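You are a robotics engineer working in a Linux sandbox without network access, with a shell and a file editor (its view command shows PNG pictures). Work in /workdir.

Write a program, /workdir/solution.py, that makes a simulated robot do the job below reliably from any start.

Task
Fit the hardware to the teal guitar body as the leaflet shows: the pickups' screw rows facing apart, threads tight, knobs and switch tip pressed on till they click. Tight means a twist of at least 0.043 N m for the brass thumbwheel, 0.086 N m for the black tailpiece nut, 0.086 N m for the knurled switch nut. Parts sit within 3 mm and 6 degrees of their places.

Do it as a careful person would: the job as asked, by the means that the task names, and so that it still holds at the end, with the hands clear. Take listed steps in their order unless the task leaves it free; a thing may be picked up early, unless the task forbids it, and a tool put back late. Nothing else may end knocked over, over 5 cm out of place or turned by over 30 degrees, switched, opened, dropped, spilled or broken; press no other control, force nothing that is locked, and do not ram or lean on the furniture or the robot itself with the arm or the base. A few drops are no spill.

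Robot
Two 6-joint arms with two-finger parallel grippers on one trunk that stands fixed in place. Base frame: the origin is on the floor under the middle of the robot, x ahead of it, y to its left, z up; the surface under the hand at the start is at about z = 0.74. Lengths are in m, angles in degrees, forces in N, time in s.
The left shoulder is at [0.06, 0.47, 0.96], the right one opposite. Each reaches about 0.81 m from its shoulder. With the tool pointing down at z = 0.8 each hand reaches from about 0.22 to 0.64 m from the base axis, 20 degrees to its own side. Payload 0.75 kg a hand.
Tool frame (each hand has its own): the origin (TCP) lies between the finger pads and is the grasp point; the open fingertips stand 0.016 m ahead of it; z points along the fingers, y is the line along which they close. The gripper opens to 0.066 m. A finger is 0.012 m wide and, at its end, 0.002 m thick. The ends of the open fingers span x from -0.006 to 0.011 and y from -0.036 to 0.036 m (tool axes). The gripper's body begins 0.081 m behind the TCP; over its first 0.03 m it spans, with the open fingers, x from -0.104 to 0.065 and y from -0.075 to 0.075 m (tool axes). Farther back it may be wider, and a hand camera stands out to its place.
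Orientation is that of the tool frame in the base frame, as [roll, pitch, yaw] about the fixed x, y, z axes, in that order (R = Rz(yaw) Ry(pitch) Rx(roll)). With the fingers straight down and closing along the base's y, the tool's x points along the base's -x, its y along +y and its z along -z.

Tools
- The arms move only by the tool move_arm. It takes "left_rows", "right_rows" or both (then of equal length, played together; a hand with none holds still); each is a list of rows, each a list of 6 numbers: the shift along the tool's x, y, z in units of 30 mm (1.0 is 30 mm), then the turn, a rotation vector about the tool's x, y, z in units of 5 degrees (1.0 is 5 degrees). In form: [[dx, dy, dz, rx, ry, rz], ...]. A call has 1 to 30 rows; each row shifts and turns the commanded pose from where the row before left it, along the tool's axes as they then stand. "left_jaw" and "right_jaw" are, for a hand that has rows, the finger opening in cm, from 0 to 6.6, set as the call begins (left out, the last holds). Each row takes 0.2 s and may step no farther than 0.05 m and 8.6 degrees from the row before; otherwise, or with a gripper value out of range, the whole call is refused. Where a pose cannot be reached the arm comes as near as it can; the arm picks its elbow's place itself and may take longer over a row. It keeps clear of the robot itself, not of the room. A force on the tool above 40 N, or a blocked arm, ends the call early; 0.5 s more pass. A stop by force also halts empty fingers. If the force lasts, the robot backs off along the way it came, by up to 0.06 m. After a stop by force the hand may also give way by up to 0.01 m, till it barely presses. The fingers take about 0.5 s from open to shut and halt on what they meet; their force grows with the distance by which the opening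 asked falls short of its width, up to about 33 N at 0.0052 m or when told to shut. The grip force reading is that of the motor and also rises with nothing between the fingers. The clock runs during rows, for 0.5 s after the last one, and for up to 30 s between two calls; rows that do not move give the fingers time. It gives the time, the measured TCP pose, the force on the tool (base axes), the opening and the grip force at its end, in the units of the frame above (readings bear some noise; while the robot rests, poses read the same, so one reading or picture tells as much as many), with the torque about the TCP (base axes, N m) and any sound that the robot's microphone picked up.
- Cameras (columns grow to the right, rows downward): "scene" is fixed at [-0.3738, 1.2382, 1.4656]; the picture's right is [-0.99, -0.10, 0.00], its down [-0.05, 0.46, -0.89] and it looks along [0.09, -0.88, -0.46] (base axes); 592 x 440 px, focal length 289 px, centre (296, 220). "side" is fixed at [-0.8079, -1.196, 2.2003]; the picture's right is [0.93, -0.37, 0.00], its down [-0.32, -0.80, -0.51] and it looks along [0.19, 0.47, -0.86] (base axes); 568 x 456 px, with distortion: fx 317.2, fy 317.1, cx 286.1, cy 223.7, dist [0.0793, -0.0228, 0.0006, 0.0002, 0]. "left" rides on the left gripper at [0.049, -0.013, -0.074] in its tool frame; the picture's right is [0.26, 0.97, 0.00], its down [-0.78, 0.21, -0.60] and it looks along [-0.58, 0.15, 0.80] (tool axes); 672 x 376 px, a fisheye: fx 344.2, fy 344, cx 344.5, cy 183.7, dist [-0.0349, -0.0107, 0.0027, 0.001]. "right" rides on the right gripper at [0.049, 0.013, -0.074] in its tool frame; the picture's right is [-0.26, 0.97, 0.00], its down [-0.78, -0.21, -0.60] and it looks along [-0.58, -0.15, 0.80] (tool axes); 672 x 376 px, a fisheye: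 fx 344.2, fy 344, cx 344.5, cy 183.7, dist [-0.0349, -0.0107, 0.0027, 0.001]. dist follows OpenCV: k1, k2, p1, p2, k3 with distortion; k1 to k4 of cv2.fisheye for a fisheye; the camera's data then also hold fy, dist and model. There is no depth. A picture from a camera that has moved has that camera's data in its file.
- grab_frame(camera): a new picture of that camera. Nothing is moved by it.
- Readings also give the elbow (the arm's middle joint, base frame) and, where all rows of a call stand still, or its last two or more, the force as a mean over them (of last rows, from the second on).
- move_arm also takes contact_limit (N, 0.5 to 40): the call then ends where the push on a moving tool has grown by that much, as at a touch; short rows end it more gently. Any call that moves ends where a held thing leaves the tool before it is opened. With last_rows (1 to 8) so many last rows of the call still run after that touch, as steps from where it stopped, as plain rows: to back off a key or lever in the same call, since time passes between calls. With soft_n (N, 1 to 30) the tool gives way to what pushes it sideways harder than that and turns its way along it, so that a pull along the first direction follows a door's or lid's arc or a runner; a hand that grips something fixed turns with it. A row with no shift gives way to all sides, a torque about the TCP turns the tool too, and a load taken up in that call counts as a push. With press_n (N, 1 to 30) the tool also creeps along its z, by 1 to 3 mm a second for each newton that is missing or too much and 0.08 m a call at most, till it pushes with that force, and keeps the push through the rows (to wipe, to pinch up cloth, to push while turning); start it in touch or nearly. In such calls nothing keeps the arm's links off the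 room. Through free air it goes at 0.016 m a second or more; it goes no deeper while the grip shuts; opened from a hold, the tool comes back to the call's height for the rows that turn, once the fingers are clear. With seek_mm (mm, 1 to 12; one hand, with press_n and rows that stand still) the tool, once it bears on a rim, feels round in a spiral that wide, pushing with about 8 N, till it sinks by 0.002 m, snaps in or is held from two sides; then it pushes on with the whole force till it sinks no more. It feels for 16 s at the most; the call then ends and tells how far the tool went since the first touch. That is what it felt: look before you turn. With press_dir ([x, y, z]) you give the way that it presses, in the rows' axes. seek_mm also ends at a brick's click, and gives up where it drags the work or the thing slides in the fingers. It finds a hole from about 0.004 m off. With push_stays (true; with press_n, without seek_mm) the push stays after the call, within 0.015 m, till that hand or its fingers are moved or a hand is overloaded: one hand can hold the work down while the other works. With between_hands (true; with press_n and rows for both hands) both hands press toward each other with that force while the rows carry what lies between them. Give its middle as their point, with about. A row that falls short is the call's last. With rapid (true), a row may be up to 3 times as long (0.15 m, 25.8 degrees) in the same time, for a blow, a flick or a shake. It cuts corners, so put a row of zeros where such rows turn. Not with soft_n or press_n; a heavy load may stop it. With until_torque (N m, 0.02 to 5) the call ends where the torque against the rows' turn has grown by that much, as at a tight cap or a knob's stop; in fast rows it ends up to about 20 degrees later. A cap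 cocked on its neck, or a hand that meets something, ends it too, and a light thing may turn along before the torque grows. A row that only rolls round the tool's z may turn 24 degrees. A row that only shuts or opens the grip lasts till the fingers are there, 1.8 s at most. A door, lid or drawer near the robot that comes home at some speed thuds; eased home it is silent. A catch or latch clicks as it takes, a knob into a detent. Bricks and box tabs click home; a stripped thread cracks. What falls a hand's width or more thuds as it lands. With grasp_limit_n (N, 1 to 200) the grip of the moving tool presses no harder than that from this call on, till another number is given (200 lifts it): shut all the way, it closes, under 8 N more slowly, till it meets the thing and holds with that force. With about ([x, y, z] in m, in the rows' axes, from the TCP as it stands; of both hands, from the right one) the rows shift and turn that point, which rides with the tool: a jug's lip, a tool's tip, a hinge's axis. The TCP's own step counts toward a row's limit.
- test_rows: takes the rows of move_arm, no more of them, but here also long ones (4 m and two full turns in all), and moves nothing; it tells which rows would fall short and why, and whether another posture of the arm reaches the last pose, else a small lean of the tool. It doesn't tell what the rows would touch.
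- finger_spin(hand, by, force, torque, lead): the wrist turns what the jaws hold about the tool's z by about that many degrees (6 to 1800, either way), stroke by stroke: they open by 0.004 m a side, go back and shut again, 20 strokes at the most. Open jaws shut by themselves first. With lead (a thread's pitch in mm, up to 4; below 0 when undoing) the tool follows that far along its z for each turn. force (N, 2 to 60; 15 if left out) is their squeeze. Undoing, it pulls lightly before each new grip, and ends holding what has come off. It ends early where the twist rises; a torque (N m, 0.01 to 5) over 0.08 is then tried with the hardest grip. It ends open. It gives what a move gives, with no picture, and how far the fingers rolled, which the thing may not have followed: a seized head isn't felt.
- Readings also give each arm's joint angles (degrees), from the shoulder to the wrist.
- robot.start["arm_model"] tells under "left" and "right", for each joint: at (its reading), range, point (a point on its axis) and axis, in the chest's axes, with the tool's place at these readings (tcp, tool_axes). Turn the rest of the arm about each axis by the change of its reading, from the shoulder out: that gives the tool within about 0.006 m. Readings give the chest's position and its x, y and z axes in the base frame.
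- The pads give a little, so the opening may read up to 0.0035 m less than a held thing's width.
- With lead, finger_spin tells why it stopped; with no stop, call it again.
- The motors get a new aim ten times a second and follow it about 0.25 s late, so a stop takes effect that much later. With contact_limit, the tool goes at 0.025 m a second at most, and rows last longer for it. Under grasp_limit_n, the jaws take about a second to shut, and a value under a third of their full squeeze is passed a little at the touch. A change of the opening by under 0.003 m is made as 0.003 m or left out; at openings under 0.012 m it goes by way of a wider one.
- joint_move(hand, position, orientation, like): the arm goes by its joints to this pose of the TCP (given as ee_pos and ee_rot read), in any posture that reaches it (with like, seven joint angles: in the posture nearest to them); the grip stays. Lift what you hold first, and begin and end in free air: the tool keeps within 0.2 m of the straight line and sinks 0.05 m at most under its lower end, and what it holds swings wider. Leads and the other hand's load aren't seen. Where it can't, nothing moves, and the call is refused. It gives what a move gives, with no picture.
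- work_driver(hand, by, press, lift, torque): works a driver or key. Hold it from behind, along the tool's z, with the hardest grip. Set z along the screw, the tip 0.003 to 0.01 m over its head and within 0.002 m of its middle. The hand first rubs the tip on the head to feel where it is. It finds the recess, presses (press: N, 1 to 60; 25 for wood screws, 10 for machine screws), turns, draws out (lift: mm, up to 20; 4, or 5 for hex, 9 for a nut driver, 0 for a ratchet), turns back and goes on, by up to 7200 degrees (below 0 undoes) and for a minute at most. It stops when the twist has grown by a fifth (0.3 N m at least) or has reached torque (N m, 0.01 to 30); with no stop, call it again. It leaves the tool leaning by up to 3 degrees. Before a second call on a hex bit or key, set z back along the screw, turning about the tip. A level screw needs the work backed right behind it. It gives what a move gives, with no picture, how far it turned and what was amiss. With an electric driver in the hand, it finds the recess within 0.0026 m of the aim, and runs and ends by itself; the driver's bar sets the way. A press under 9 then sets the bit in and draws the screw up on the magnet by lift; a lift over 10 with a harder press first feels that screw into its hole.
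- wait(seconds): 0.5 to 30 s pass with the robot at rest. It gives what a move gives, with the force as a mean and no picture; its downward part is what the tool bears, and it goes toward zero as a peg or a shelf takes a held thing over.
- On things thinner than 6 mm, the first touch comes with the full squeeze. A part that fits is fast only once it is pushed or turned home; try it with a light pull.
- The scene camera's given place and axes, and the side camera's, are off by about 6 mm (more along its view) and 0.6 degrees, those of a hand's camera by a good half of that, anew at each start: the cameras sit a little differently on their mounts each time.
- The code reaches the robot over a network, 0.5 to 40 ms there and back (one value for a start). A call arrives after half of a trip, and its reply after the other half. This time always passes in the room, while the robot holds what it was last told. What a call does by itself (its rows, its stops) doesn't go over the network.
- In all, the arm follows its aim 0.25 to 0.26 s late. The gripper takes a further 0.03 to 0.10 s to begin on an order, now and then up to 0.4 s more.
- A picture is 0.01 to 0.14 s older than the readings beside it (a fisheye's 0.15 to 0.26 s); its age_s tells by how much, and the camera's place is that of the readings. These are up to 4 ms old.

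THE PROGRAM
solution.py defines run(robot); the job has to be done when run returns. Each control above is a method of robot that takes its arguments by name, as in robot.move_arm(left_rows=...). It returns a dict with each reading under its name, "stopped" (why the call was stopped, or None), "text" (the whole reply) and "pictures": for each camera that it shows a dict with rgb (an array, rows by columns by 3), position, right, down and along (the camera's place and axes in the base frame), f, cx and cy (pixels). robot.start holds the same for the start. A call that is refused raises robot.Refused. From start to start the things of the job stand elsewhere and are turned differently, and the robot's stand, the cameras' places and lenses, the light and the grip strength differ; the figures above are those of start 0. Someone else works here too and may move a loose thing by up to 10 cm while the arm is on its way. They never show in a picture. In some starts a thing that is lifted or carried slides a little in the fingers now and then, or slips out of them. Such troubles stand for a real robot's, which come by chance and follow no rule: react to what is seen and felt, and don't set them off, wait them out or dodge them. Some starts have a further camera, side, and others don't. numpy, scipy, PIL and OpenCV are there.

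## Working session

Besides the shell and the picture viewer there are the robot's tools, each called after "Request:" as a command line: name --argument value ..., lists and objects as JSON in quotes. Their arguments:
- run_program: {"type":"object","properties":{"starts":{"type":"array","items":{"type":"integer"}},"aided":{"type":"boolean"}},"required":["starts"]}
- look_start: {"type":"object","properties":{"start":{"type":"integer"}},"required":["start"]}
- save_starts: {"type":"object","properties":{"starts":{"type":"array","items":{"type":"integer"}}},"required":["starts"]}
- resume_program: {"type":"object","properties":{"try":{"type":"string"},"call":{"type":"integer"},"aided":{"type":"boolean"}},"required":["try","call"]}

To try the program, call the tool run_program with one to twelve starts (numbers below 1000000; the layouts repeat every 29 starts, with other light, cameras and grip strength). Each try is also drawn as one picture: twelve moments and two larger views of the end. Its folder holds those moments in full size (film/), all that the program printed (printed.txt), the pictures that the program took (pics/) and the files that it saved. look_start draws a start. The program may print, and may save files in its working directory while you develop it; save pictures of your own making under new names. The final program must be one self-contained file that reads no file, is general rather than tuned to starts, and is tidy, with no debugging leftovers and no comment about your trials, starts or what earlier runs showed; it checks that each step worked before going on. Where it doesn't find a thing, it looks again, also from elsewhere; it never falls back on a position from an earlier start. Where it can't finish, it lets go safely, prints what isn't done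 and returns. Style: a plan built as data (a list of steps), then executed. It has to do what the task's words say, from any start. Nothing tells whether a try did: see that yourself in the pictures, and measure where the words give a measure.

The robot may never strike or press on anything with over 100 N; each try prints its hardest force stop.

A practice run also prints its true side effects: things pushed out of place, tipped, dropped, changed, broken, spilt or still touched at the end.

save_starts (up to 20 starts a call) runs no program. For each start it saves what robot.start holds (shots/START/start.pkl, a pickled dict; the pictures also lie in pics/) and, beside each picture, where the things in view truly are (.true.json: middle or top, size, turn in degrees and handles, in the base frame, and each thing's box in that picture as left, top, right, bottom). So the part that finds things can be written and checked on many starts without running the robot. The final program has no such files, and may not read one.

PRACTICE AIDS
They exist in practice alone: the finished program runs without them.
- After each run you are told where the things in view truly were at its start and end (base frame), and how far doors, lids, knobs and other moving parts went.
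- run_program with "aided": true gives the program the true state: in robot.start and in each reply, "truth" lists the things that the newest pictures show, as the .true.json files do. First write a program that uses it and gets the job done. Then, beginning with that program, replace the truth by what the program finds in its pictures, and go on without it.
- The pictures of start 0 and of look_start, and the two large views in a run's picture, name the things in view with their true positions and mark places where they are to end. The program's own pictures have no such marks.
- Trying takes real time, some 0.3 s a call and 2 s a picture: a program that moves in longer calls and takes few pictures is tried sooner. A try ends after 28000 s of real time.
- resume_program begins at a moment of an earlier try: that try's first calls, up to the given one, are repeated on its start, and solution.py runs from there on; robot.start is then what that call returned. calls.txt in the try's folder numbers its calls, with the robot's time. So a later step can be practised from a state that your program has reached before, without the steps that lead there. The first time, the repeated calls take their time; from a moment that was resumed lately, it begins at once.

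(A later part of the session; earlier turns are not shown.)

View /workdir/runs/045_start1016/film.png

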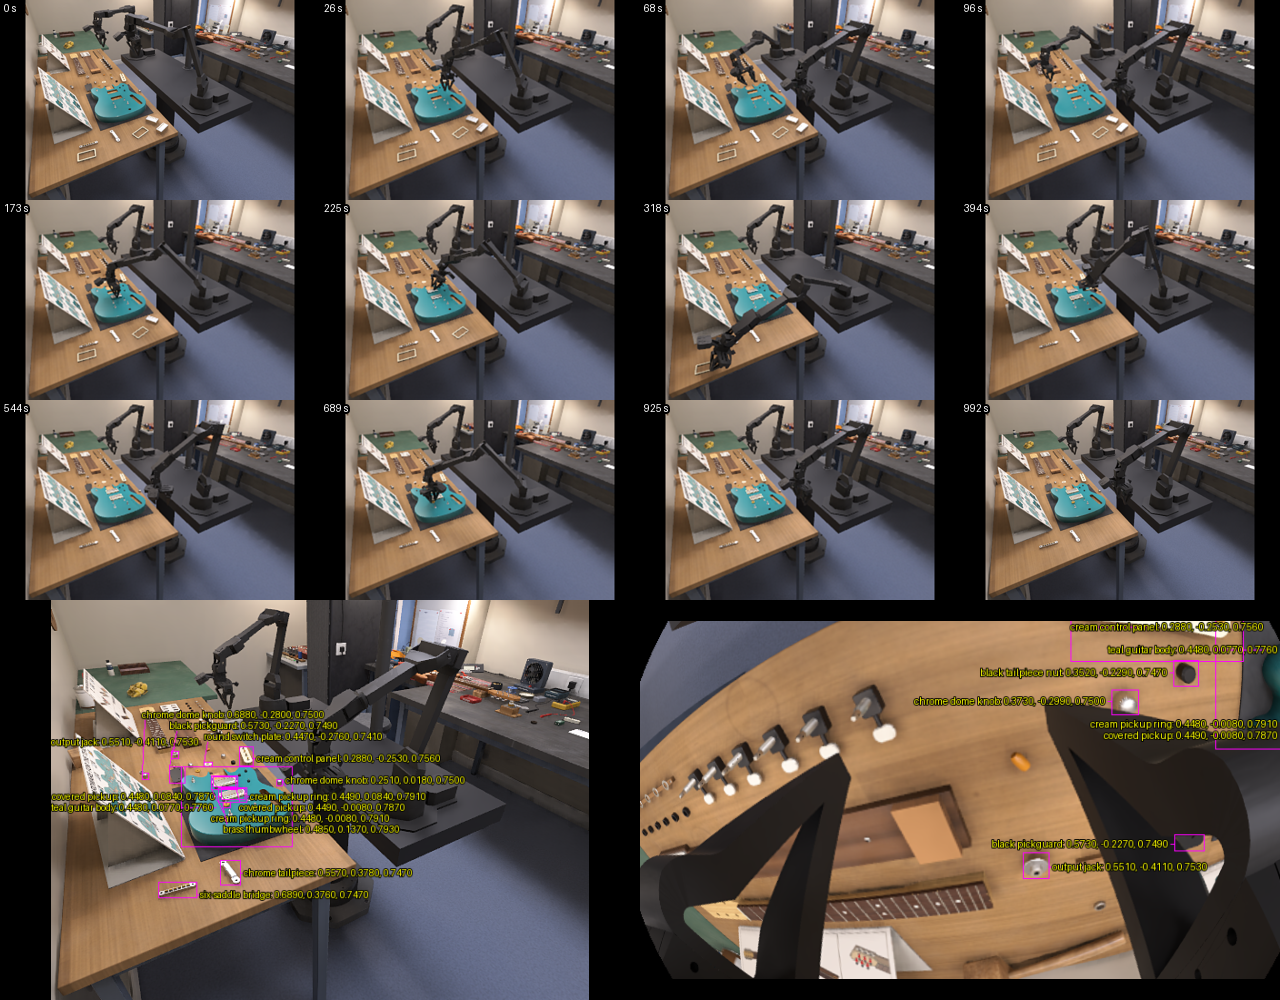

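View /tmp/m1.png

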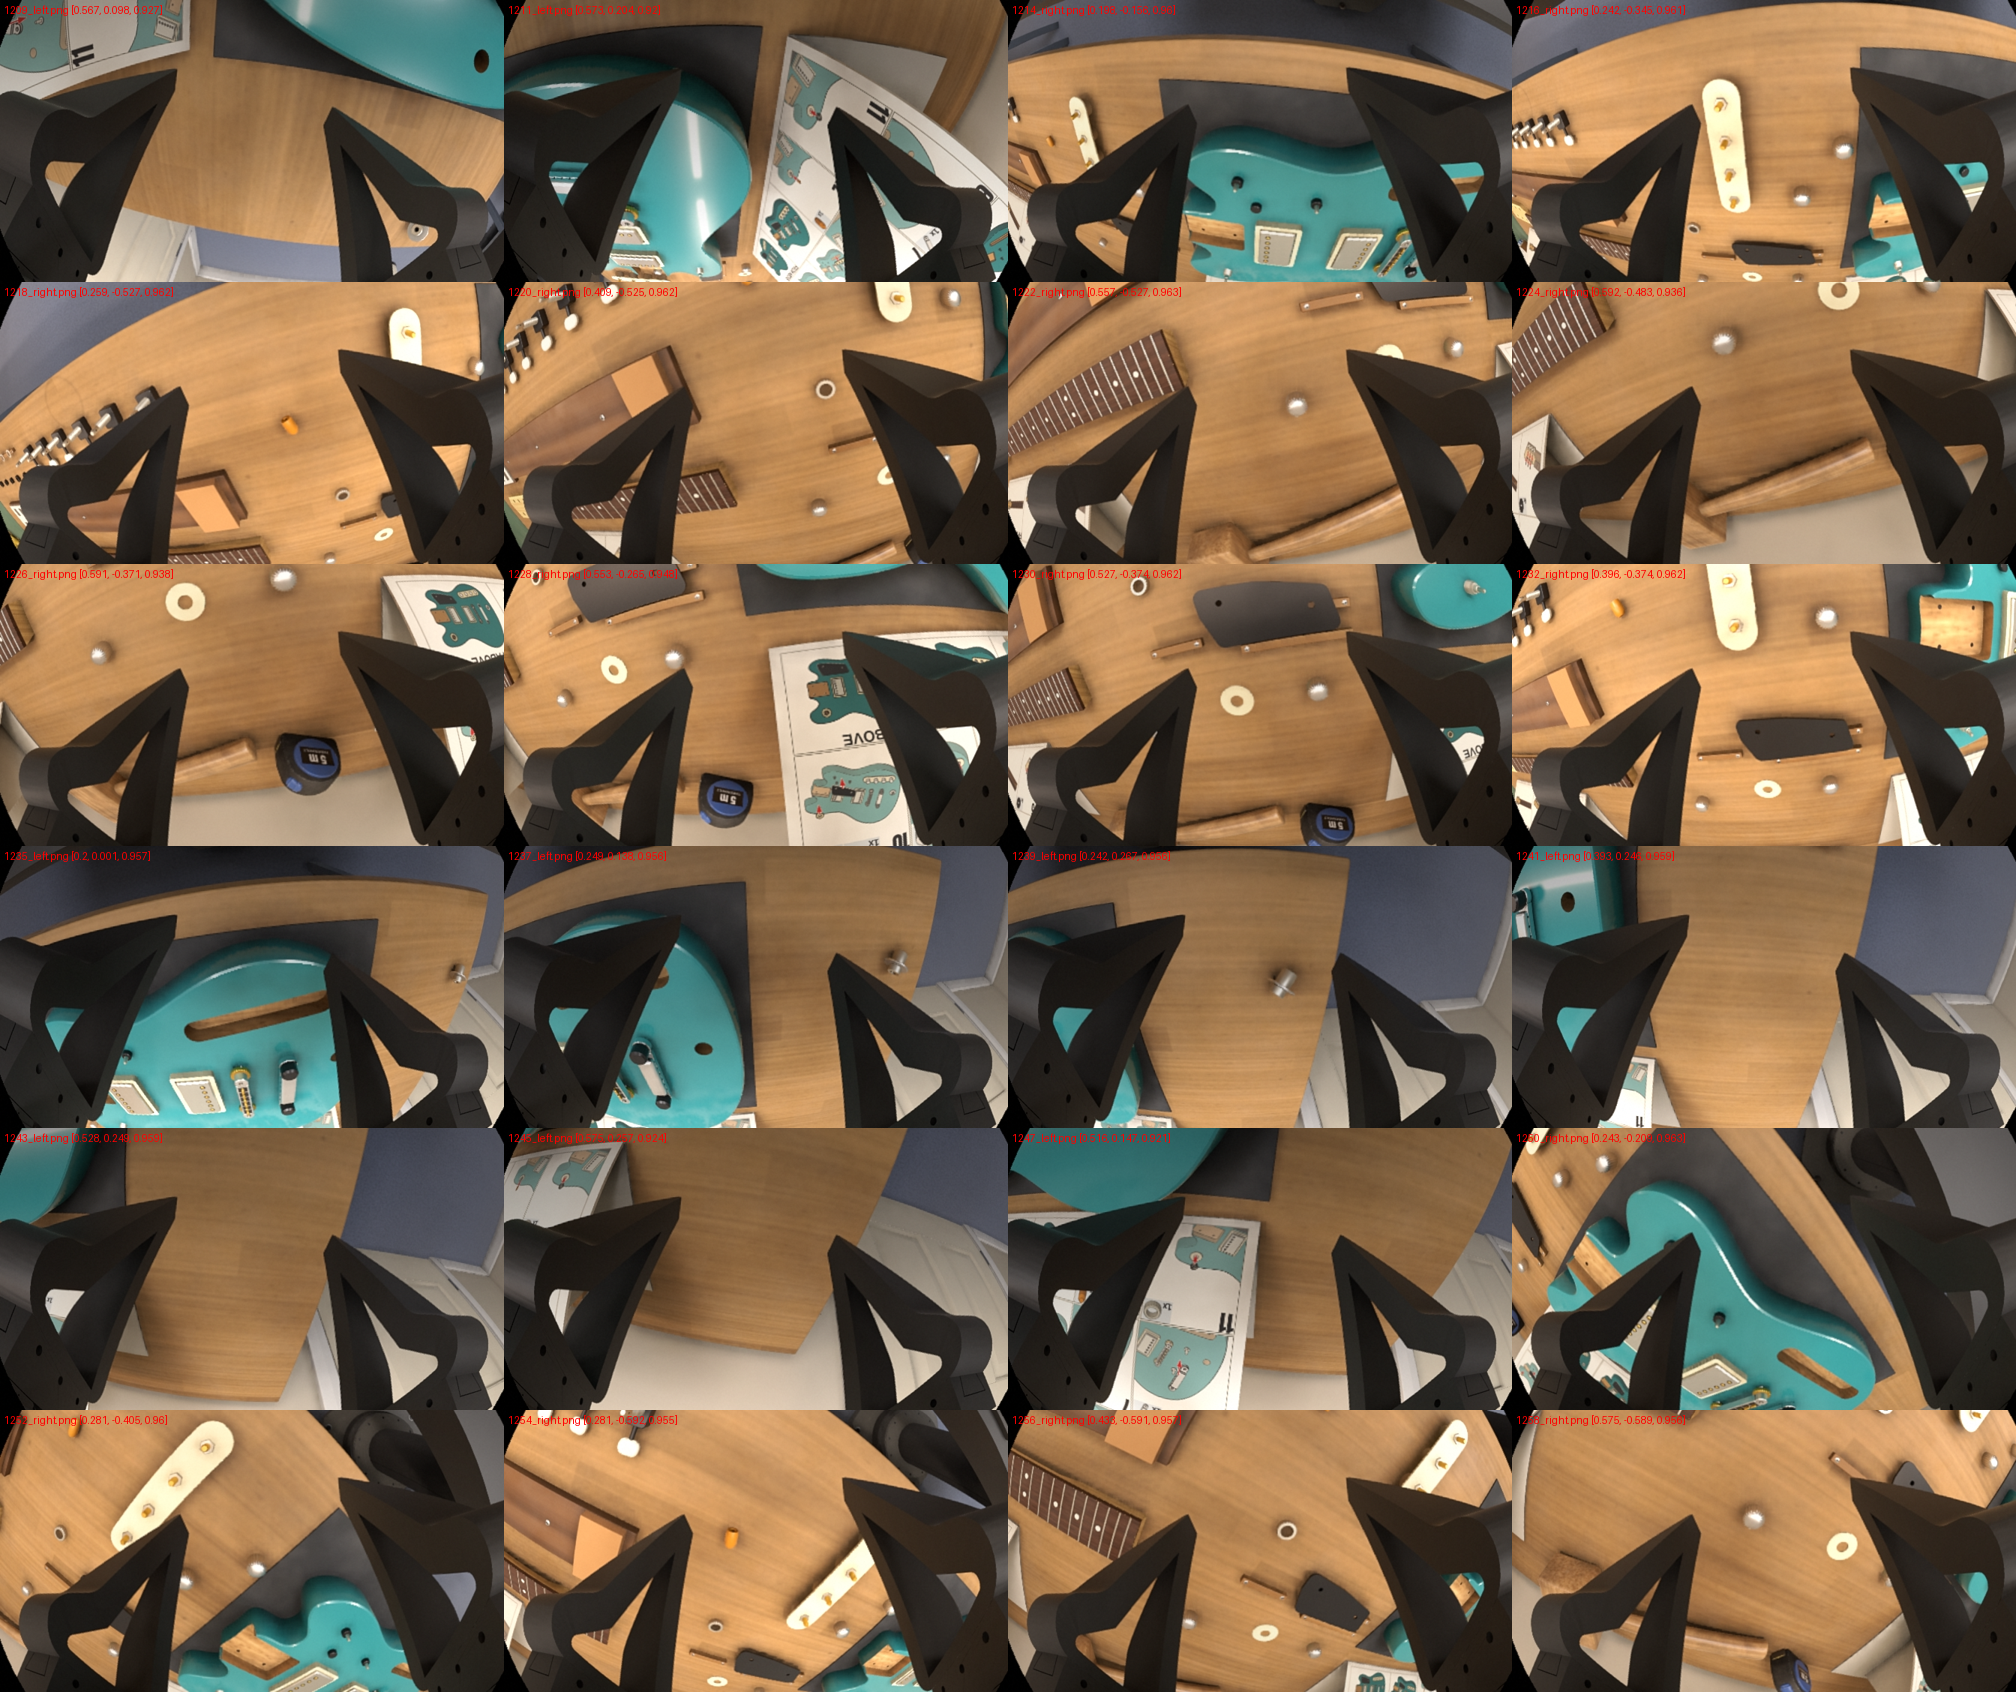

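View /tmp/m2.png

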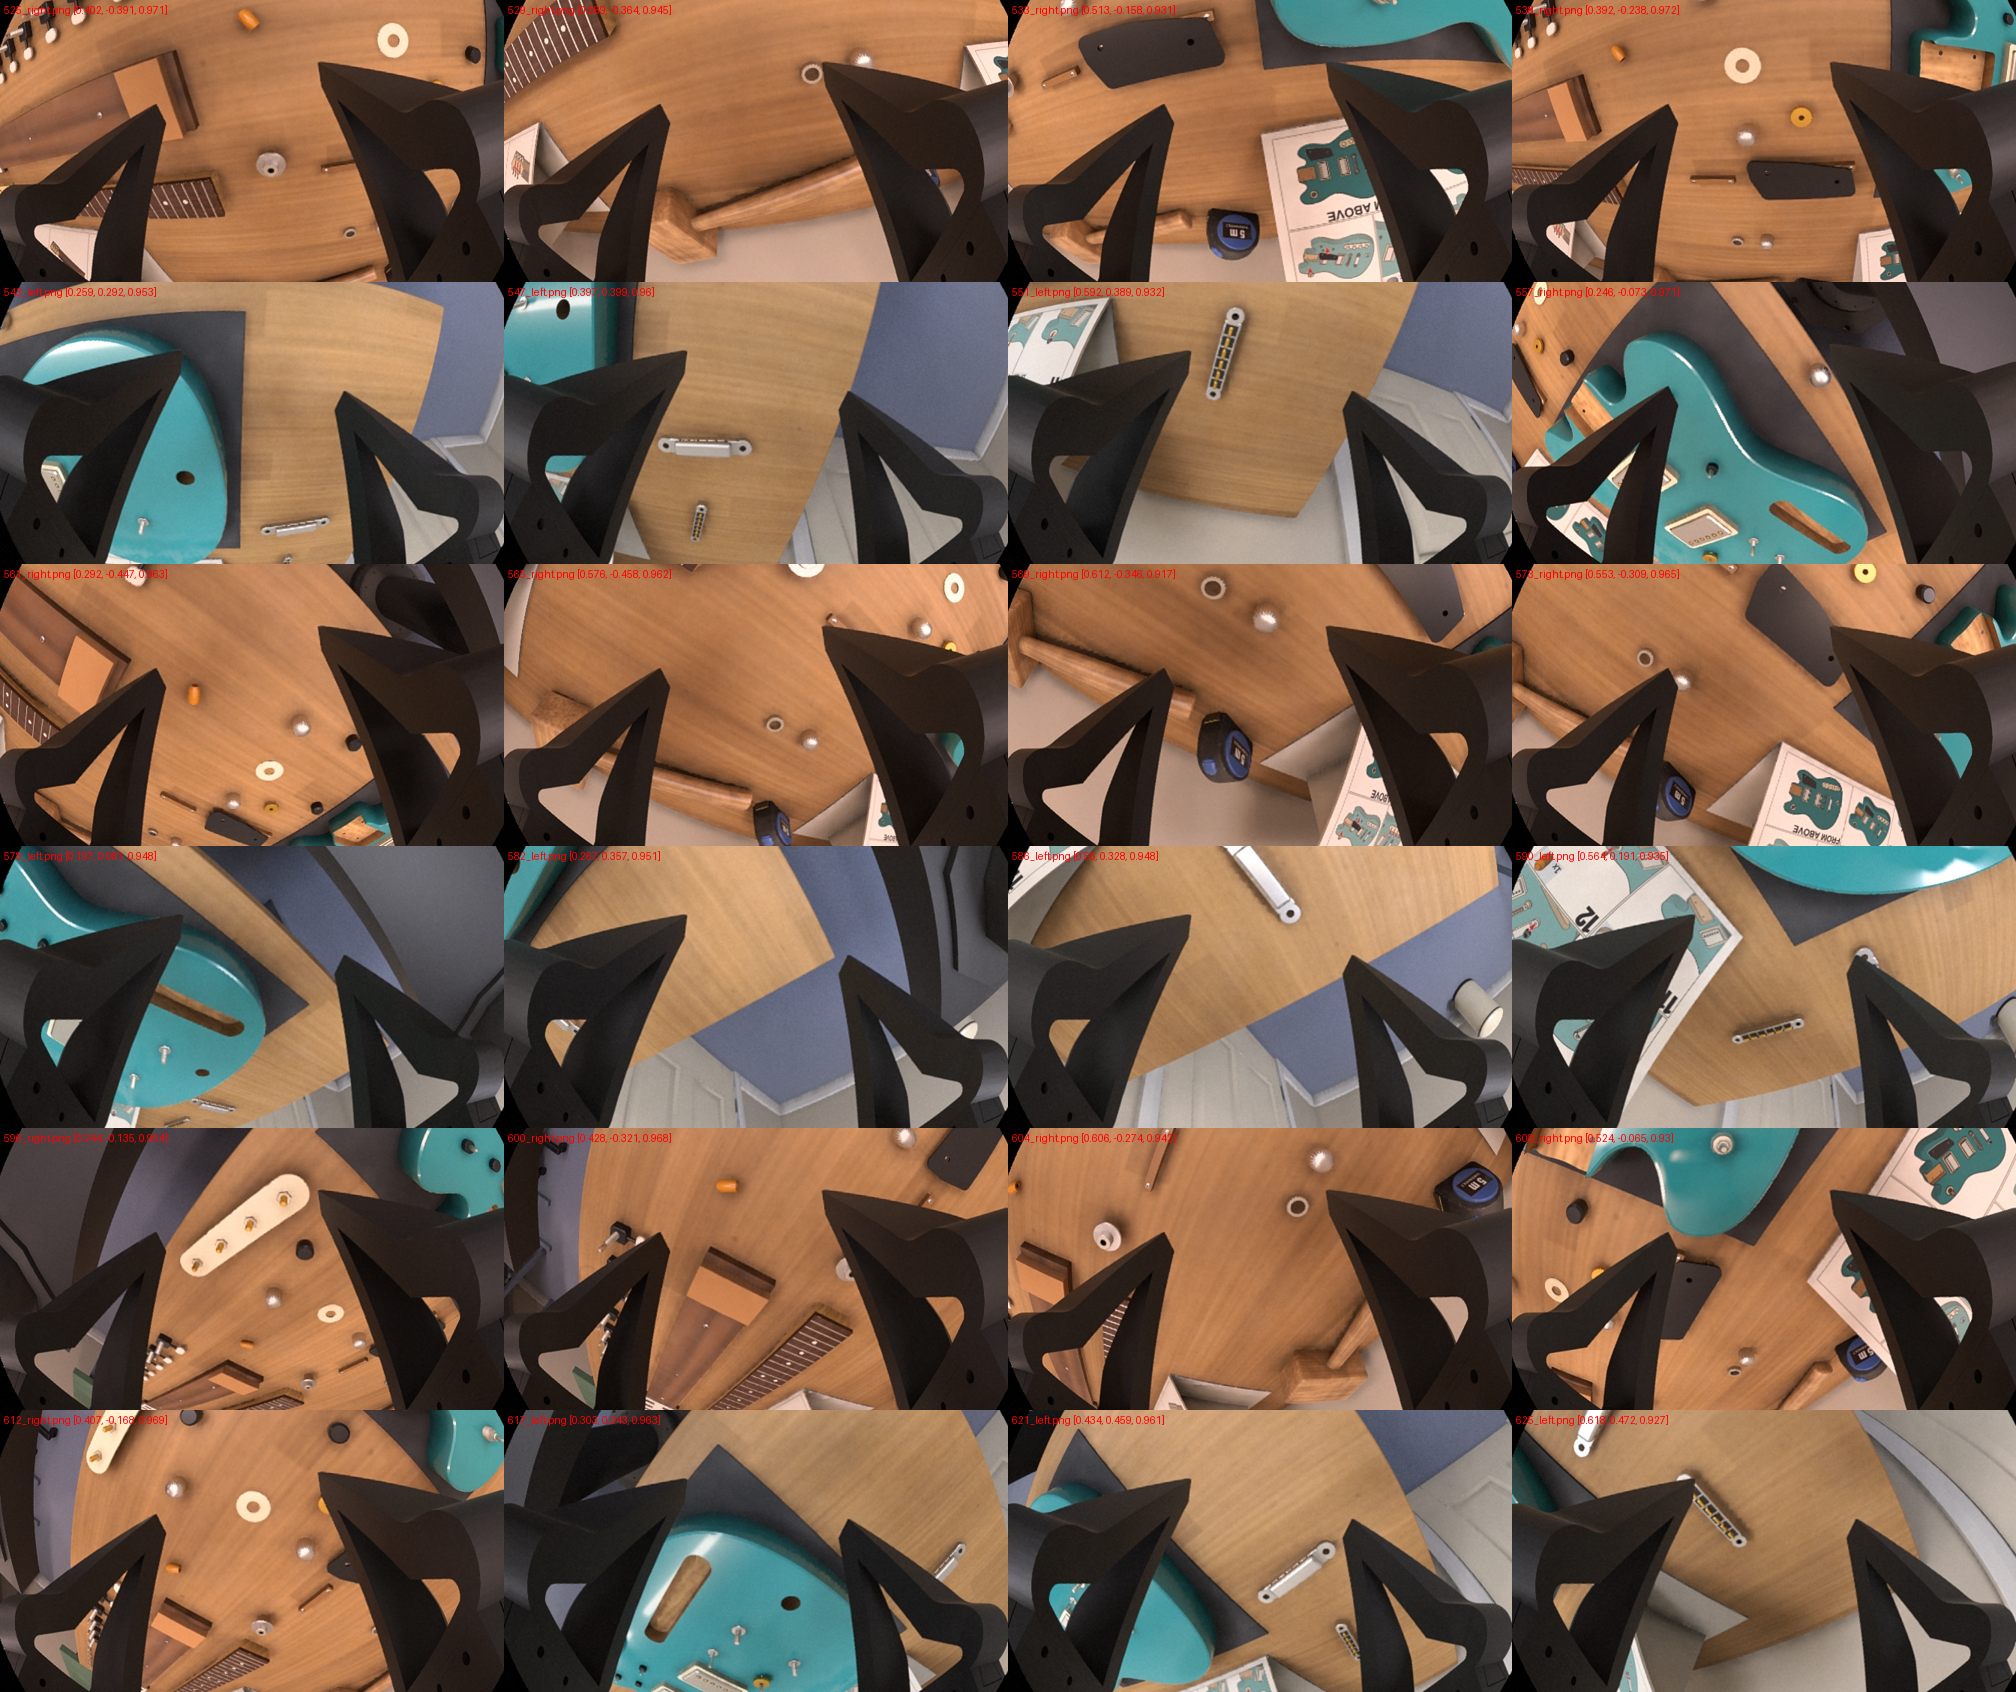

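```bash
cd /workdir; grep -n "def layer" -B22 -A32 solution.py; grep -n "^WHEEL" -A4 solution.py; grep -n "def take_stock" -B62 -A32 solution.py; sed -n '/^def blobs/,/^def match_body/p' solution.py | head -120; cat dev/nr.py | head -30
```

```text
428-        local = (points - self.camera[:3, 3]) @ self.camera[:3, :3]
429-        radius = np.hypot(local[..., 0], local[..., 1]) + 1e-9
430-        angle = np.minimum(np.arctan2(radius, local[..., 2]), 1.5)
431-        scale = angle * np.polyval(self.distortion, angle ** 2) / radius
432-        return self.centre + self.focal * local[..., :2] * scale[..., None]
433-
434-    def cover(self, mask, corners, margin):
435-        """Paints the silhouette of a convex solid into a mask."""
436-        polygon = self.project(outline_of(corners, self.camera[:3, 3], 0.012)[:, :3])
437-        polygon = [np.round(polygon * 8).astype(np.int32)]
438-        cv2.fillPoly(mask, polygon, 1, shift=3)
439-        if margin:
440-            cv2.polylines(mask, polygon, True, 1, 2 * margin, shift=3)
441-
442-    def screened(self, solids, margin=2):
443-        """The mask of hidden pixels, with some convex solids added."""
444-        mask = self.hidden.copy()
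445-        for corners in solids:
446-            if (unit(corners - self.camera[:3, 3]) @ self.camera[:3, 2]).max() > 0.5:
447-                self.cover(mask, corners, margin)
448-        return mask
449-
450:    def layer(self, name):
451-        if name not in self.layers:
452-            self.layers = dict(list(self.layers.items())[-2:])
453-            self.layers[name] = LOOKS[name](self.rgb * self.arm.tint).astype(np.float32)
454-            if name == "gold":
455-                glare = ramp(self.rgb[..., :2].min(2), 225, 245) * ramp(self.rgb[..., 2] / (self.rgb[..., 1] + 1), 0.92, 0.82)
456-                self.layers[name] = np.maximum(self.layers[name], glare)
457-        return self.layers[name]
458-
459-
460-def sample(image, pixels, outside=0.0):
461-    pixels = np.asarray(pixels, np.float32)
462-    return cv2.remap(image, pixels[..., 0], pixels[..., 1], cv2.INTER_LINEAR, borderValue=outside)
463-
464-
465-def ramp(value, low, high):
466-    return np.clip((value - low) / (high - low), 0, 1)
467-
468-
469-def neutral(rgb):
470-    return ramp((rgb.min(2) + 4) / (rgb.max(2) + 4), 0.6, 0.8)
471-
472-
473-def golden(rgb):
474-    red, green, blue = rgb.transpose(2, 0, 1) + 4
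475-    sheen = ramp(abs(green / red - 1), 0.14, 0.08) * ramp(blue / green, 0.85, 0.78) * ramp(green, 100, 140)
476-    return np.maximum(ramp(blue / green, 0.68, 0.52) * ramp(red, 49, 89), sheen)
477-
478-
479-# How much each pixel looks like a material; colours are scaled so that the table reads as WOOD.
480-WOOD = np.array([190.0, 149.0, 105.0])
481-LOOKS = {
482-    "finger": lambda rgb: -np.log(rgb.max(2) + 20) / 1.2,
814:WHEEL = Kind("thumbwheel", "gold", [("gold", lathe((20.4, 3.3), (20.4, 8))), ("any", rim(disc(20.6), 8, 1.5)), ("gold", bores(4.8, 8))],
815-             [lathe((21, 0), (21, 8))], 20.6, 2.5)
816-CAP_NUT = Kind("tailpiece nut", "black", [("black", lathe((17.8, 0), (17.8, 11.5), (13.5, 13.5)))], [lathe((18, 0), (18, 13.5))], 17.8, 5)
817-KNOB = Kind("knob", "pale", [("chrome", lathe((18.4, 14.5), (17, 16.3), (12, 18.2), (3, 19))), ("any", KNOB_SHAPE)], [KNOB_SHAPE], 19, 5,
818-            face=lathe((16.6, 14.5), (13, 17.6)))
1280-            if len(sightings) < known + 4:
1281-                raise Hopeless(f"the {arm.name} camera did not find the guitar body")
1282-        self.body = body
1283-
1284-    def survey(self, arm, spots, distance=230, aside=0):
1285-        """Pictures of some spots on the table."""
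1286-        self.take_turn(arm)
1287-        pictures = []
1288-        for x, y in spots:
1289-            tool = vantage(arm, (x, y, TABLE), distance, aside - 0.7 * bearing(np.array([x, y]) - arm.shoulder[:2]))
1290-            if tool is not None:
1291-                arm.travel(tool, jaw=OPEN, rest=1)
1292-                pictures.append(self.look(arm))
1293-        return pictures
1294-
1295-    def survey_bench(self, aside=0):
1296-        x, y = self.body[:2, 3]
1297-        left = [(x - 190, y + 70), (310, y + 210), (300, y + 340), (450, y + 320), (590, y + 320), (710, y + 310), (650, y + 190)]
1298-        right = [(x - 190, y - 90), (300, y - 280), (310, y - 460), (460, y - 460), (610, y - 460), (710, y - 420),
1299-                 (710, y - 300), (650, y - 190), (580, y - 310), (450, y - 310)]
1300-        return self.survey(self.arms[1], right, aside=aside) + self.survey(self.arms[0], left, aside=aside)
1301-
1302-    def relief(self, without=None):
1303-        return Relief(self.body, [thing for thing in self.things if thing is not without and thing.held is None])
1304-
1305-    def search(self, pictures, kind, level):
1306-        """Parts of a kind, other than the known ones, that the pictures show on the table or on the body: (merit, thing)."""
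1307-        relief = self.relief()
1308-        screens = self.screens(level) + [apply(self.body, solid) for solid in FIXTURES]
1309-        centre, half = self.body[:2, 3], (180, 220)
1310-        if level == TABLE:
1311-            centre, half = (530, self.body[1, 3] - 60), (350, 520)
1312-            screens.append(apply(self.body, prism(BODY_OUTLINE, -40, 0)))
1313-        views = [(picture, picture.screened(screens)) for picture in pictures]
1314-
1315-        def free(spots):
1316-            return (abs(relief.heights[relief.cells(spots)] - level) < 1) & (abs(spots[..., 1] - self.body[1, 3] + 70) < 505)
1317-
1318-        found = []
1319-        for score, place in likely_places(views, kind, np.r_[centre, level + (RAILS if kind is GUARD and level == TABLE else 0)], half, free):
1320-            fitted = fit_lying(best_view(views, kind, place), kind, place)
1321-            if free(fitted.pose[:2, 3]):
1322-                thing = Thing(kind, raised(fitted.pose, max(place[2, 3] - fitted.pose[2, 3], 0)), level == TOP)
1323-                misses = sum(miss.kind is kind and apart(miss.pose, thing.pose) < 15 for miss in self.misses)
1324-                found.append((score * fitted.quality * kind.credit ** 0.5 * 0.7 ** misses, thing))
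1325-        return found
1326-
1327-    def spot(self, pictures, attitudes, levels=(TABLE,), likely=()):
1328-        """The parts in some attitudes that are not yet known, preferably near some likely points: (merit, thing), best first."""
1329-        found = [(merit * (0.7 if likely and min(apart(thing.pose, place) for place in likely) > 130 else 1), thing)
1330-                 for kind in attitudes for level in levels for merit, thing in self.search(pictures, kind, level)]
1331-        return sorted(found, key=lambda entry: -entry[0])
1332-
1333-    def note_leaflet(self, pictures):
1334-        """Finds the leaflet's stand behind the body, so that the hands keep off it; looks from other sides if it does not show."""
1335-        behind = np.array([700, self.body[1, 3], TABLE])
1336-        for aside in (0, 50, -50):
1337-            pictures = pictures + (self.look_at(behind, aside) if aside else [])
1338-            views = [(picture, picture.screened([apply(self.body, prism(BODY_OUTLINE, -40, 0))])) for picture in pictures]
1339-            if places := likely_places(views, LEAFLET, behind, (90, 220), angles=np.arange(-10, 10.1, 1), count=1):
1340-                return self.things.append(Thing(LEAFLET, places[0][1]))
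1341-
1342:    def take_stock(self, aside=0):
1343-        """Surveys the bench and lists anew the parts that lie on it, the largest first; returns the pictures."""
1344-        pictures = self.survey_bench(aside)
1345-        self.things = [thing for thing in self.things if thing.aboard or thing.kind in (LEAFLET, RAIL)]
1346-        if not self.loose(LEAFLET):
1347-            self.note_leaflet(pictures)
1348-        for kind in sorted(dict.fromkeys(self.parts), key=lambda kind: (kind is KNOB, -kind.radius)):
1349-            missing = self.parts.count(kind) - sum(thing.kind.name == kind.name for thing in self.things)
1350-            if missing:
1351-                found = self.spot(pictures, ATTITUDES[TIP] if kind is TIP else [kind])
1352-                self.things += [thing for merit, thing in found[:missing] if merit > 0.3]
1353-        self.spots = self.spots or [np.r_[thing.pose[:2, 3], TABLE] for thing in self.things if thing.kind is not LEAFLET and thing.kind.height > 4]
1354-        return pictures
1355-
1356-    def loose(self, kind):
1357-        """The nearest known part of a kind that is not yet fitted, if there is one."""
1358-        things = [thing for thing in self.things if thing.kind.name == kind.name and not thing.fitted]
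1359-        return min(things, key=lambda thing: thing.pose[0, 3], default=None)
1360-
1361-    def vacant(self, thing):
1362-        """The spots on the table that are now free for a small part."""
1363-        others = np.vstack([solid for other in self.things if other is not thing for solid in other.solids])
1364-        return [spot for spot in self.spots if thing.kind.radius < 20 and np.hypot(*(others - spot)[:, :2].T).min() > 40]
1365-
1366-    def nearer_arm(self, point):
1367-        return min(self.arms, key=lambda arm: np.linalg.norm(point - arm.shoulder))
1368-
1369-    def look_at(self, point, aside, distance=230):
1370-        """A picture from above of a point and what is around it."""
1371-        pictures = self.survey(self.nearer_arm(point), [point[:2]], distance + np.clip(point[2] - TABLE, 0, 47), aside)
1372-        for picture in pictures:
1373-            self.locate_body(picture, point)
1374-        return pictures
exec(open('/workdir/dev/lib.py').read())
key=lambda k:k.name if not k.righted else key(k.righted[0])+'L'
KINDS_={key(k):k for k in [*globals().copy().values(),*sum(ATTITUDES.values(),[])] if isinstance(k,Kind)}
def shop_of(f):
    st=load('/workdir/runs/010_start0/001l_cal.pkl')['read'];s=Fitter(Fake(st),[x.kind for x in PLAN]);d=load(f)
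    s.body=d['body'];s.spots=d.get('spots',[])
    for a,v in zip(s.arms,d['arms']):a.__dict__.update(v)
    s.things=[Thing(**{**t,'kind':KINDS_[t['kind']]}) for t in d['things']];return s
def plan(s,i,t=None):
    import time;step=PLAN[i];t=t or s.loose(step.kind);w='%s (%.0f,%.0f) %.0f: '%(key(t.kind),*t.pose[:2,3],bearing(t.pose[:2,0]));t0=time.time()
    try:
        for n in range(7):
            leg=route(s.arms,s.relief(t),s.body,t,raised(s.body@s.seat_of(step),step.floor),step.care,s.vacant(t))
            if leg.arm is None:raise Trouble
            G=leg.start@leg.approach;e=leg.ends[leg.end];E=e@leg.grasp
            w+='%s%s%.0f>%.0f(%.0f) '%(leg.arm.name[0].upper(),'*'*(not np.allclose(leg.grasp,leg.approach)),180-tilt(G),(180-tilt(E))*np.sign(-E[2,0]),leg.cost);t.pose=e;t.aboard=e[2,3]>770
            if leg.last and t.kind.righted:t.pose=e@t.kind.righted[1];t.kind=t.kind.righted[0]
            elif leg.last:break
    except Trouble:w+='FAIL'
    return w+' %.0fs'%(time.time()-t0)
```

```bash
cd /workdir; cat dev/src/f_search* | head -170; python3 - <<'E'
from PIL import Image
import numpy as np
im=np.array(Image.open('runs/045_start1016/pics/538_right.png').convert('RGB')).astype(float) if __import__('os').path.exists('runs/045_start1016/pics/538_right.png') else None
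import glob;print(glob.glob('runs/045_start1016/pics/53*right.png'))
if im is not None:
    print(im[150:162:2,376:380].mean(1), im[150:162:2,410:414].mean(1))
E
```

```text
# ---------------------------------------------------------------- finding parts

def mosaic(views, look, frame, half, pitch):
    """A plan of the xy plane of a frame, from the pictures that see each spot best."""
    total, weights = 0.0, 1e-9
    for picture, hidden in views:
        flat, distance = plan_view(picture, np.dstack([picture.layer(look), 1 - hidden.astype(np.float32)]), frame, half, pitch)
        weight = (flat[..., 1] > 0.99) * ((picture.camera[2, 3] - frame[2, 3]) / distance) ** 4 * (200 / distance) ** 2 * (distance < 420)
        total, weights = total + weight * flat[..., 0], weights + weight
    return (total / weights).astype(np.float32)


def stencils(kind, angles, pitch):
    """For each turn of a part, weights that add up its face and take away its surroundings."""
    outline = kind.face[:, :2]
    size = 2 * int((np.hypot(*outline.T).max() + 8) / pitch) + 1

    def depth_in(polygon):
        fine = np.zeros((3 * size, 3 * size), np.uint8)
        cv2.fillPoly(fine, [cv2.convexHull(np.round(3 * (polygon / pitch + size // 2) + 1).astype(np.int32))], 1)
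        return (ndimage.distance_transform_edt(fine) - ndimage.distance_transform_edt(1 - fine)) * pitch / 3

    depth = depth_in(outline)
    face, band = depth > 0, (depth < -2) & (depth > -6)
    band = band / band.sum() * (1 if kind is LEAFLET else 1.5)
    if kind.hollow is not None:
        depth = depth_in(kind.hollow)
        face, band = face & (depth < 0), 0.7 * band + 0.4 * (depth > 1.5) / (depth > 1.5).sum()
    fine, middle = (9 * (face / face.sum() - band)).astype(np.float32), (1.5 * size - 0.5,) * 2
    return [cv2.resize(cv2.warpAffine(fine, cv2.getRotationMatrix2D(middle, -angle, 1), fine.shape), (size, size),
                       interpolation=cv2.INTER_AREA) for angle in angles]


def likely_places(views, kind, centre, half, free=None, angles=None, count=7):
    """Where on a level surface, within half of centre, the pictures look most like a part: (score, pose), best first."""
    pitch = np.clip(kind.radius / 16, 1.5, 3)
    frame = shift(*centre) @ shift(z=(kind.face[:, 2].min() + kind.face[:, 2].max()) / 2)
    wide = np.ceil((np.array(half) + min(kind.radius, 90) + 8) / pitch) * pitch
    plan = mosaic(views, kind.colour, frame, wide, pitch)
    if angles is None:
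        angles = np.linspace(0, kind.period, int(kind.period * max(kind.radius, 20) / 320), endpoint=False) if kind.period else [0]
    scores = np.array([cv2.filter2D(plan, -1, stencil, borderType=cv2.BORDER_CONSTANT) for stencil in stencils(kind, angles, pitch)])
    spots = np.indices(plan.shape).transpose(1, 2, 0)[..., ::-1] * pitch - wide
    best, found = scores.max(0) * (abs(spots) <= half).all(-1), []
    if free:
        best *= free(spots + centre[:2])
    for _ in range(count):
        _, score, _, (column, row) = cv2.minMaxLoc(best)
        if score < 0.12:
            break
        found.append((score, shift(*centre) @ shift(*spots[row, column]) @ turn(z=angles[scores[:, row, column].argmax()])))
        cv2.circle(best, (column, row), int(max(kind.width, 0.8 * kind.radius) / pitch), 0, -1)
    return found


def best_view(views, kind, place):
    """The picture that shows most of a part, and largest."""
    def merit(view):
        picture, hidden = view
        clear = 1 - sample(hidden, picture.project(apply(place, kind.corners))[None], 1).mean()
        way = picture.camera[:3, 3] - place[:3, 3]
        return clear ** 3 * way[2] / (way @ way)
    return max(views, key=merit)


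def fit_lying(view, kind, guess, spans=(8, 5, 3, 2), sure=False):
    """Fits a part that lies about: either way round if its ends differ, and aslant if it will not fit level."""
    guesses = [guess, guess @ turn(z=180)] if kind.period == 360 and not sure else [guess]
    spin = 6 if kind.period else 0.1
    fits = [kind.fit([view], start, (5, 5, 1, 0.3, 0.3, spin), spans, np.eye(4)) for start in guesses]
    best = fits[-1] if fits[-1].evidence > fits[0].evidence + 1 else fits[0]
    if kind.height < 4 and best.quality < 0.85:
        for angle in range(0, 360, 60):
            start = raised(best.pose, 5) @ turn(z=angle) @ turn(x=14) @ turn(z=-angle)
            slanted = kind.fit([view], start, (5, 5, 3, 10, 10, spin), (12, 8, 5, 3, 2, 2), np.eye(4))
            if slanted.quality > best.quality + 0.08 and tilt(slanted.pose) > 7:
                best = slanted
    return best


def fit_attitude(views, kinds, point):
    """In which of some attitudes a part lies over a point, by several views: (merit, kind, pose)."""
    found = []
    for kind in kinds:
        middle = (kind.corners.min(0) + kind.corners.max(0)) / 2 * [1, 1, 0]
        for angle in np.arange(0, kind.period or 1, 15):
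            start = shift(*point) @ turn(z=angle) @ shift(*-middle)
            fits = [kind.fit([view], start, (4, 4, 0.7, 0.3, 0.3, 6 if kind.period else 0.1), (16, 12, 8, 5, 3, 2), np.eye(4)) for view in views]
            best = max(fits, key=lambda each: each.evidence).pose
            merit = kind.credit * sum(each.matched for each in fits) / (sum(each.seen for each in fits) + 20)
            found.append((merit, kind, pose((*best[:2, 3], point[2]), best[:3, :3])))
    return max(found, key=lambda entry: entry[0])


def fit_held(picture, kind, guess):
    """Fits a part that the fingers hold; where it does not fit, it may have slid or swivelled between them."""
    swivel = 8 if kind.height < 4 else 1.5 if kind.period else 0.4
    views, spin = [(picture, picture.hidden)], 0.6 if kind.period else 0.1
    best = kind.fit(views, guess, (1.5, 0.3, 0.6, 0.3, swivel, spin), (10, 6, 4, 3, 2), picture.tool)
    if best.quality < 0.7:
        pivot = picture.tool @ shift(3, 0, 12)
        for slide, angle in itertools.product((0, -4, 4, -9, 9), (0, -15, 15)):
            start = pivot @ shift(x=slide) @ turn(y=angle) @ inverse(pivot) @ guess
            doubt = (3, 0.5, 3, 1.5, 8, 3) if kind.period else (3, 0.5, 1.5, 0.5, 4 if angle else 0.4, spin)
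            slid = kind.fit(views, start, doubt, (16, 10, 6, 4, 3, 2), picture.tool)
            if slid.matched > 1.15 * best.matched + 3 and slid.quality > (0.6 if kind.period or not angle else 0.8):
                best = slid
    return best


['runs/045_start1016/pics/535_right.png', 'runs/045_start1016/pics/538_right.png', 'runs/045_start1016/pics/531_right.png', 'runs/045_start1016/pics/533_right.png']
[[231.   155.75  59.75]
 [229.25 153.75  57.25]
 [227.25 153.25  57.75]
 [224.   149.75  56.75]
 [223.25 150.    56.  ]
 [221.   147.75  55.  ]] [[181.75 120.5   76.75]
 [181.5  121.75  76.25]
 [180.   120.5   75.75]
 [180.   119.5   75.25]
 [181.5  120.    75.5 ]
 [181.   120.    76.  ]]
```

```bash
cd /workdir; grep -n "tint" solution.py; grep -n "tint" -B14 -A10 dev/src/h_shop* | head -120; python3 - <<'E'
from PIL import Image
import numpy as np,glob,os
fs=sorted(glob.glob('runs/045_start1016/pics/*right.png'),key=lambda f:int(os.path.basename(f).split('_')[0]))
print([os.path.basename(f)[:3] for f in fs])
E
ls runs/045_start1016; sed -n '/^def golden/,/^def find_edges/p' solution.py
```

```text
119:        self.tint = np.ones(3)
453:            self.layers[name] = LOOKS[name](self.rgb * self.arm.tint).astype(np.float32)
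1256:            arm.tint = WOOD / np.median(first.rgb[wood], axis=0)
37-    def take_turn(self, arm):
38-        """Gets the other arm out of the way."""
39-        self.arms[1 - self.arms.index(arm)].park()
40-        self.busy = arm
41-
42-    def calibrate(self):
43-        """Looks at the guitar body from many postures, which tells where it lies and how each arm is out of true."""
44-        body, sightings = shift(450, 20, TOP) @ turn(z=-90), []
45-        for arm in self.arms:
46-            self.take_turn(arm)
47-            arm.travel(vantage(arm, (400, -330 * arm.side, TABLE), 230), jaw=OPEN, rest=1)
48-            first = self.look(arm)
49-            red, green, blue = first.rgb.transpose(2, 0, 1) + 1
50-            wood = (red > 70) & (abs(blue / red - 0.57) < 0.1) & (abs(green / red - 0.78) < 0.07)
51:            arm.tint = WOOD / np.median(first.rgb[wood], axis=0)
52-            near, far = ((-70, -35), (40, 0)) if arm.side < 0 else ((55, -25), (-50, 0))
53-            views = [(near, 230, 0, 0, 0), (near, 160, 70, 0, 0), (near, 160, -70, 0, 0), (near, 160, 140 * arm.side, 0, 0),
54-                     (near, 170, 0, 0, 25), (near, 170, 0, 0, -25), (far, 160, 20, 25, 0), ((-60 * -arm.side - 20, -90), 160, -20 * arm.side, -12, 0)]
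55-            pictures, known = [], len(sightings)
56-            for spot, *view in views:
57-                tool = vantage(arm, apply(body, [*spot, 0]), *view)
58-                if tool is None:
59-                    continue
60-                arm.move(tool, step=35, rest=1)
61-                picture = self.look(arm)
--
64-                    measure_mount(arm, [first, picture])
65-                    picture.place()
66-                guess = body
67-                if not sightings:
68-                    guess = match_body(picture, body, 150, range(-24, 25, 3), (-12, 0, 12))
69-                elif len(sightings) < known + 3:
70-                    guess = match_body(picture, body, 36, range(-6, 7, 3), (-10, 0, 10))
71-                sighting = sight_body(picture, guess)
72-                if sighting:
73-                    sightings.append(sighting)
74-                    body = calibrate(sightings, body)
75-                log(arm.name, sighting is not None, offset(tool, arm.tool), arm.reply['t'])  # dev
76-            if len(sightings) < known + 4:
77-                raise Hopeless(f"the {arm.name} camera did not find the guitar body")
78:        log(body[:2, 3], bearing(body[:2, 0]), *[np.r_[a.zero, a.base] for a in self.arms], [a.tint for a in self.arms])  # dev
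79-        self.body = body
80-
81-    def survey(self, arm, spots, distance=230, aside=0):
82-        """Pictures of some spots on the table."""
83-        self.take_turn(arm)
84-        pictures = []
85-        for x, y in spots:
86-            tool = vantage(arm, (x, y, TABLE), distance, aside - 0.7 * bearing(np.array([x, y]) - arm.shoulder[:2]))
87-            if tool is not None:
88-                arm.travel(tool, jaw=OPEN, rest=1)
['000', '028', '030', '033', '036', '040', '043', '045', '048', '050', '053', '055', '057', '060', '062', '064', '066', '069', '071', '073', '321', '323', '325', '327', '330', '332', '334', '336', '338', '340', '342', '344', '364', '366', '368', '370', '372', '374', '376', '378', '380', '382', '402', '409', '411', '515', '517', '519', '521', '523', '525', '527', '529', '531', '533', '535', '538', '557', '559', '561', '563', '565', '567', '569', '571', '573', '575', '594', '596', '598', '600', '602', '604', '606', '608', '610', '612']
calls.txt
film
film.png
pics
printed.txt
solution.py
def golden(rgb):
    red, green, blue = rgb.transpose(2, 0, 1) + 4
    sheen = ramp(abs(green / red - 1), 0.14, 0.08) * ramp(blue / green, 0.85, 0.78) * ramp(green, 100, 140)
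    return np.maximum(ramp(blue / green, 0.68, 0.52) * ramp(red, 49, 89), sheen)


# How much each pixel looks like a material; colours are scaled so that the table reads as WOOD.
WOOD = np.array([190.0, 149.0, 105.0])
LOOKS = {
    "finger": lambda rgb: -np.log(rgb.max(2) + 20) / 1.2,
    "bare": lambda rgb: (rgb @ [1, -0.5, -0.5]) / 70,
    "pale": lambda rgb: neutral(rgb) * ramp(rgb.max(2), 50, 95),
    "chrome": lambda rgb: LOOKS["pale"](rgb),
    "black": lambda rgb: np.maximum(ramp(rgb.max(2), 80, 45), neutral(rgb) * ramp(rgb.max(2), 160, 110)),
    "gold": golden,
    "bright": lambda rgb: np.log(rgb.min(2) + 20) / 0.7,
    "mixed": lambda rgb: np.max([LOOKS[name](rgb) for name in ("pale", "black", "gold")], axis=0),
}
PLAIN = {"any": 0.7, "chrome": 0.7}     # the share of the edges that show on mirroring parts


def find_edges(picture, look, edges, span, hidden):
```

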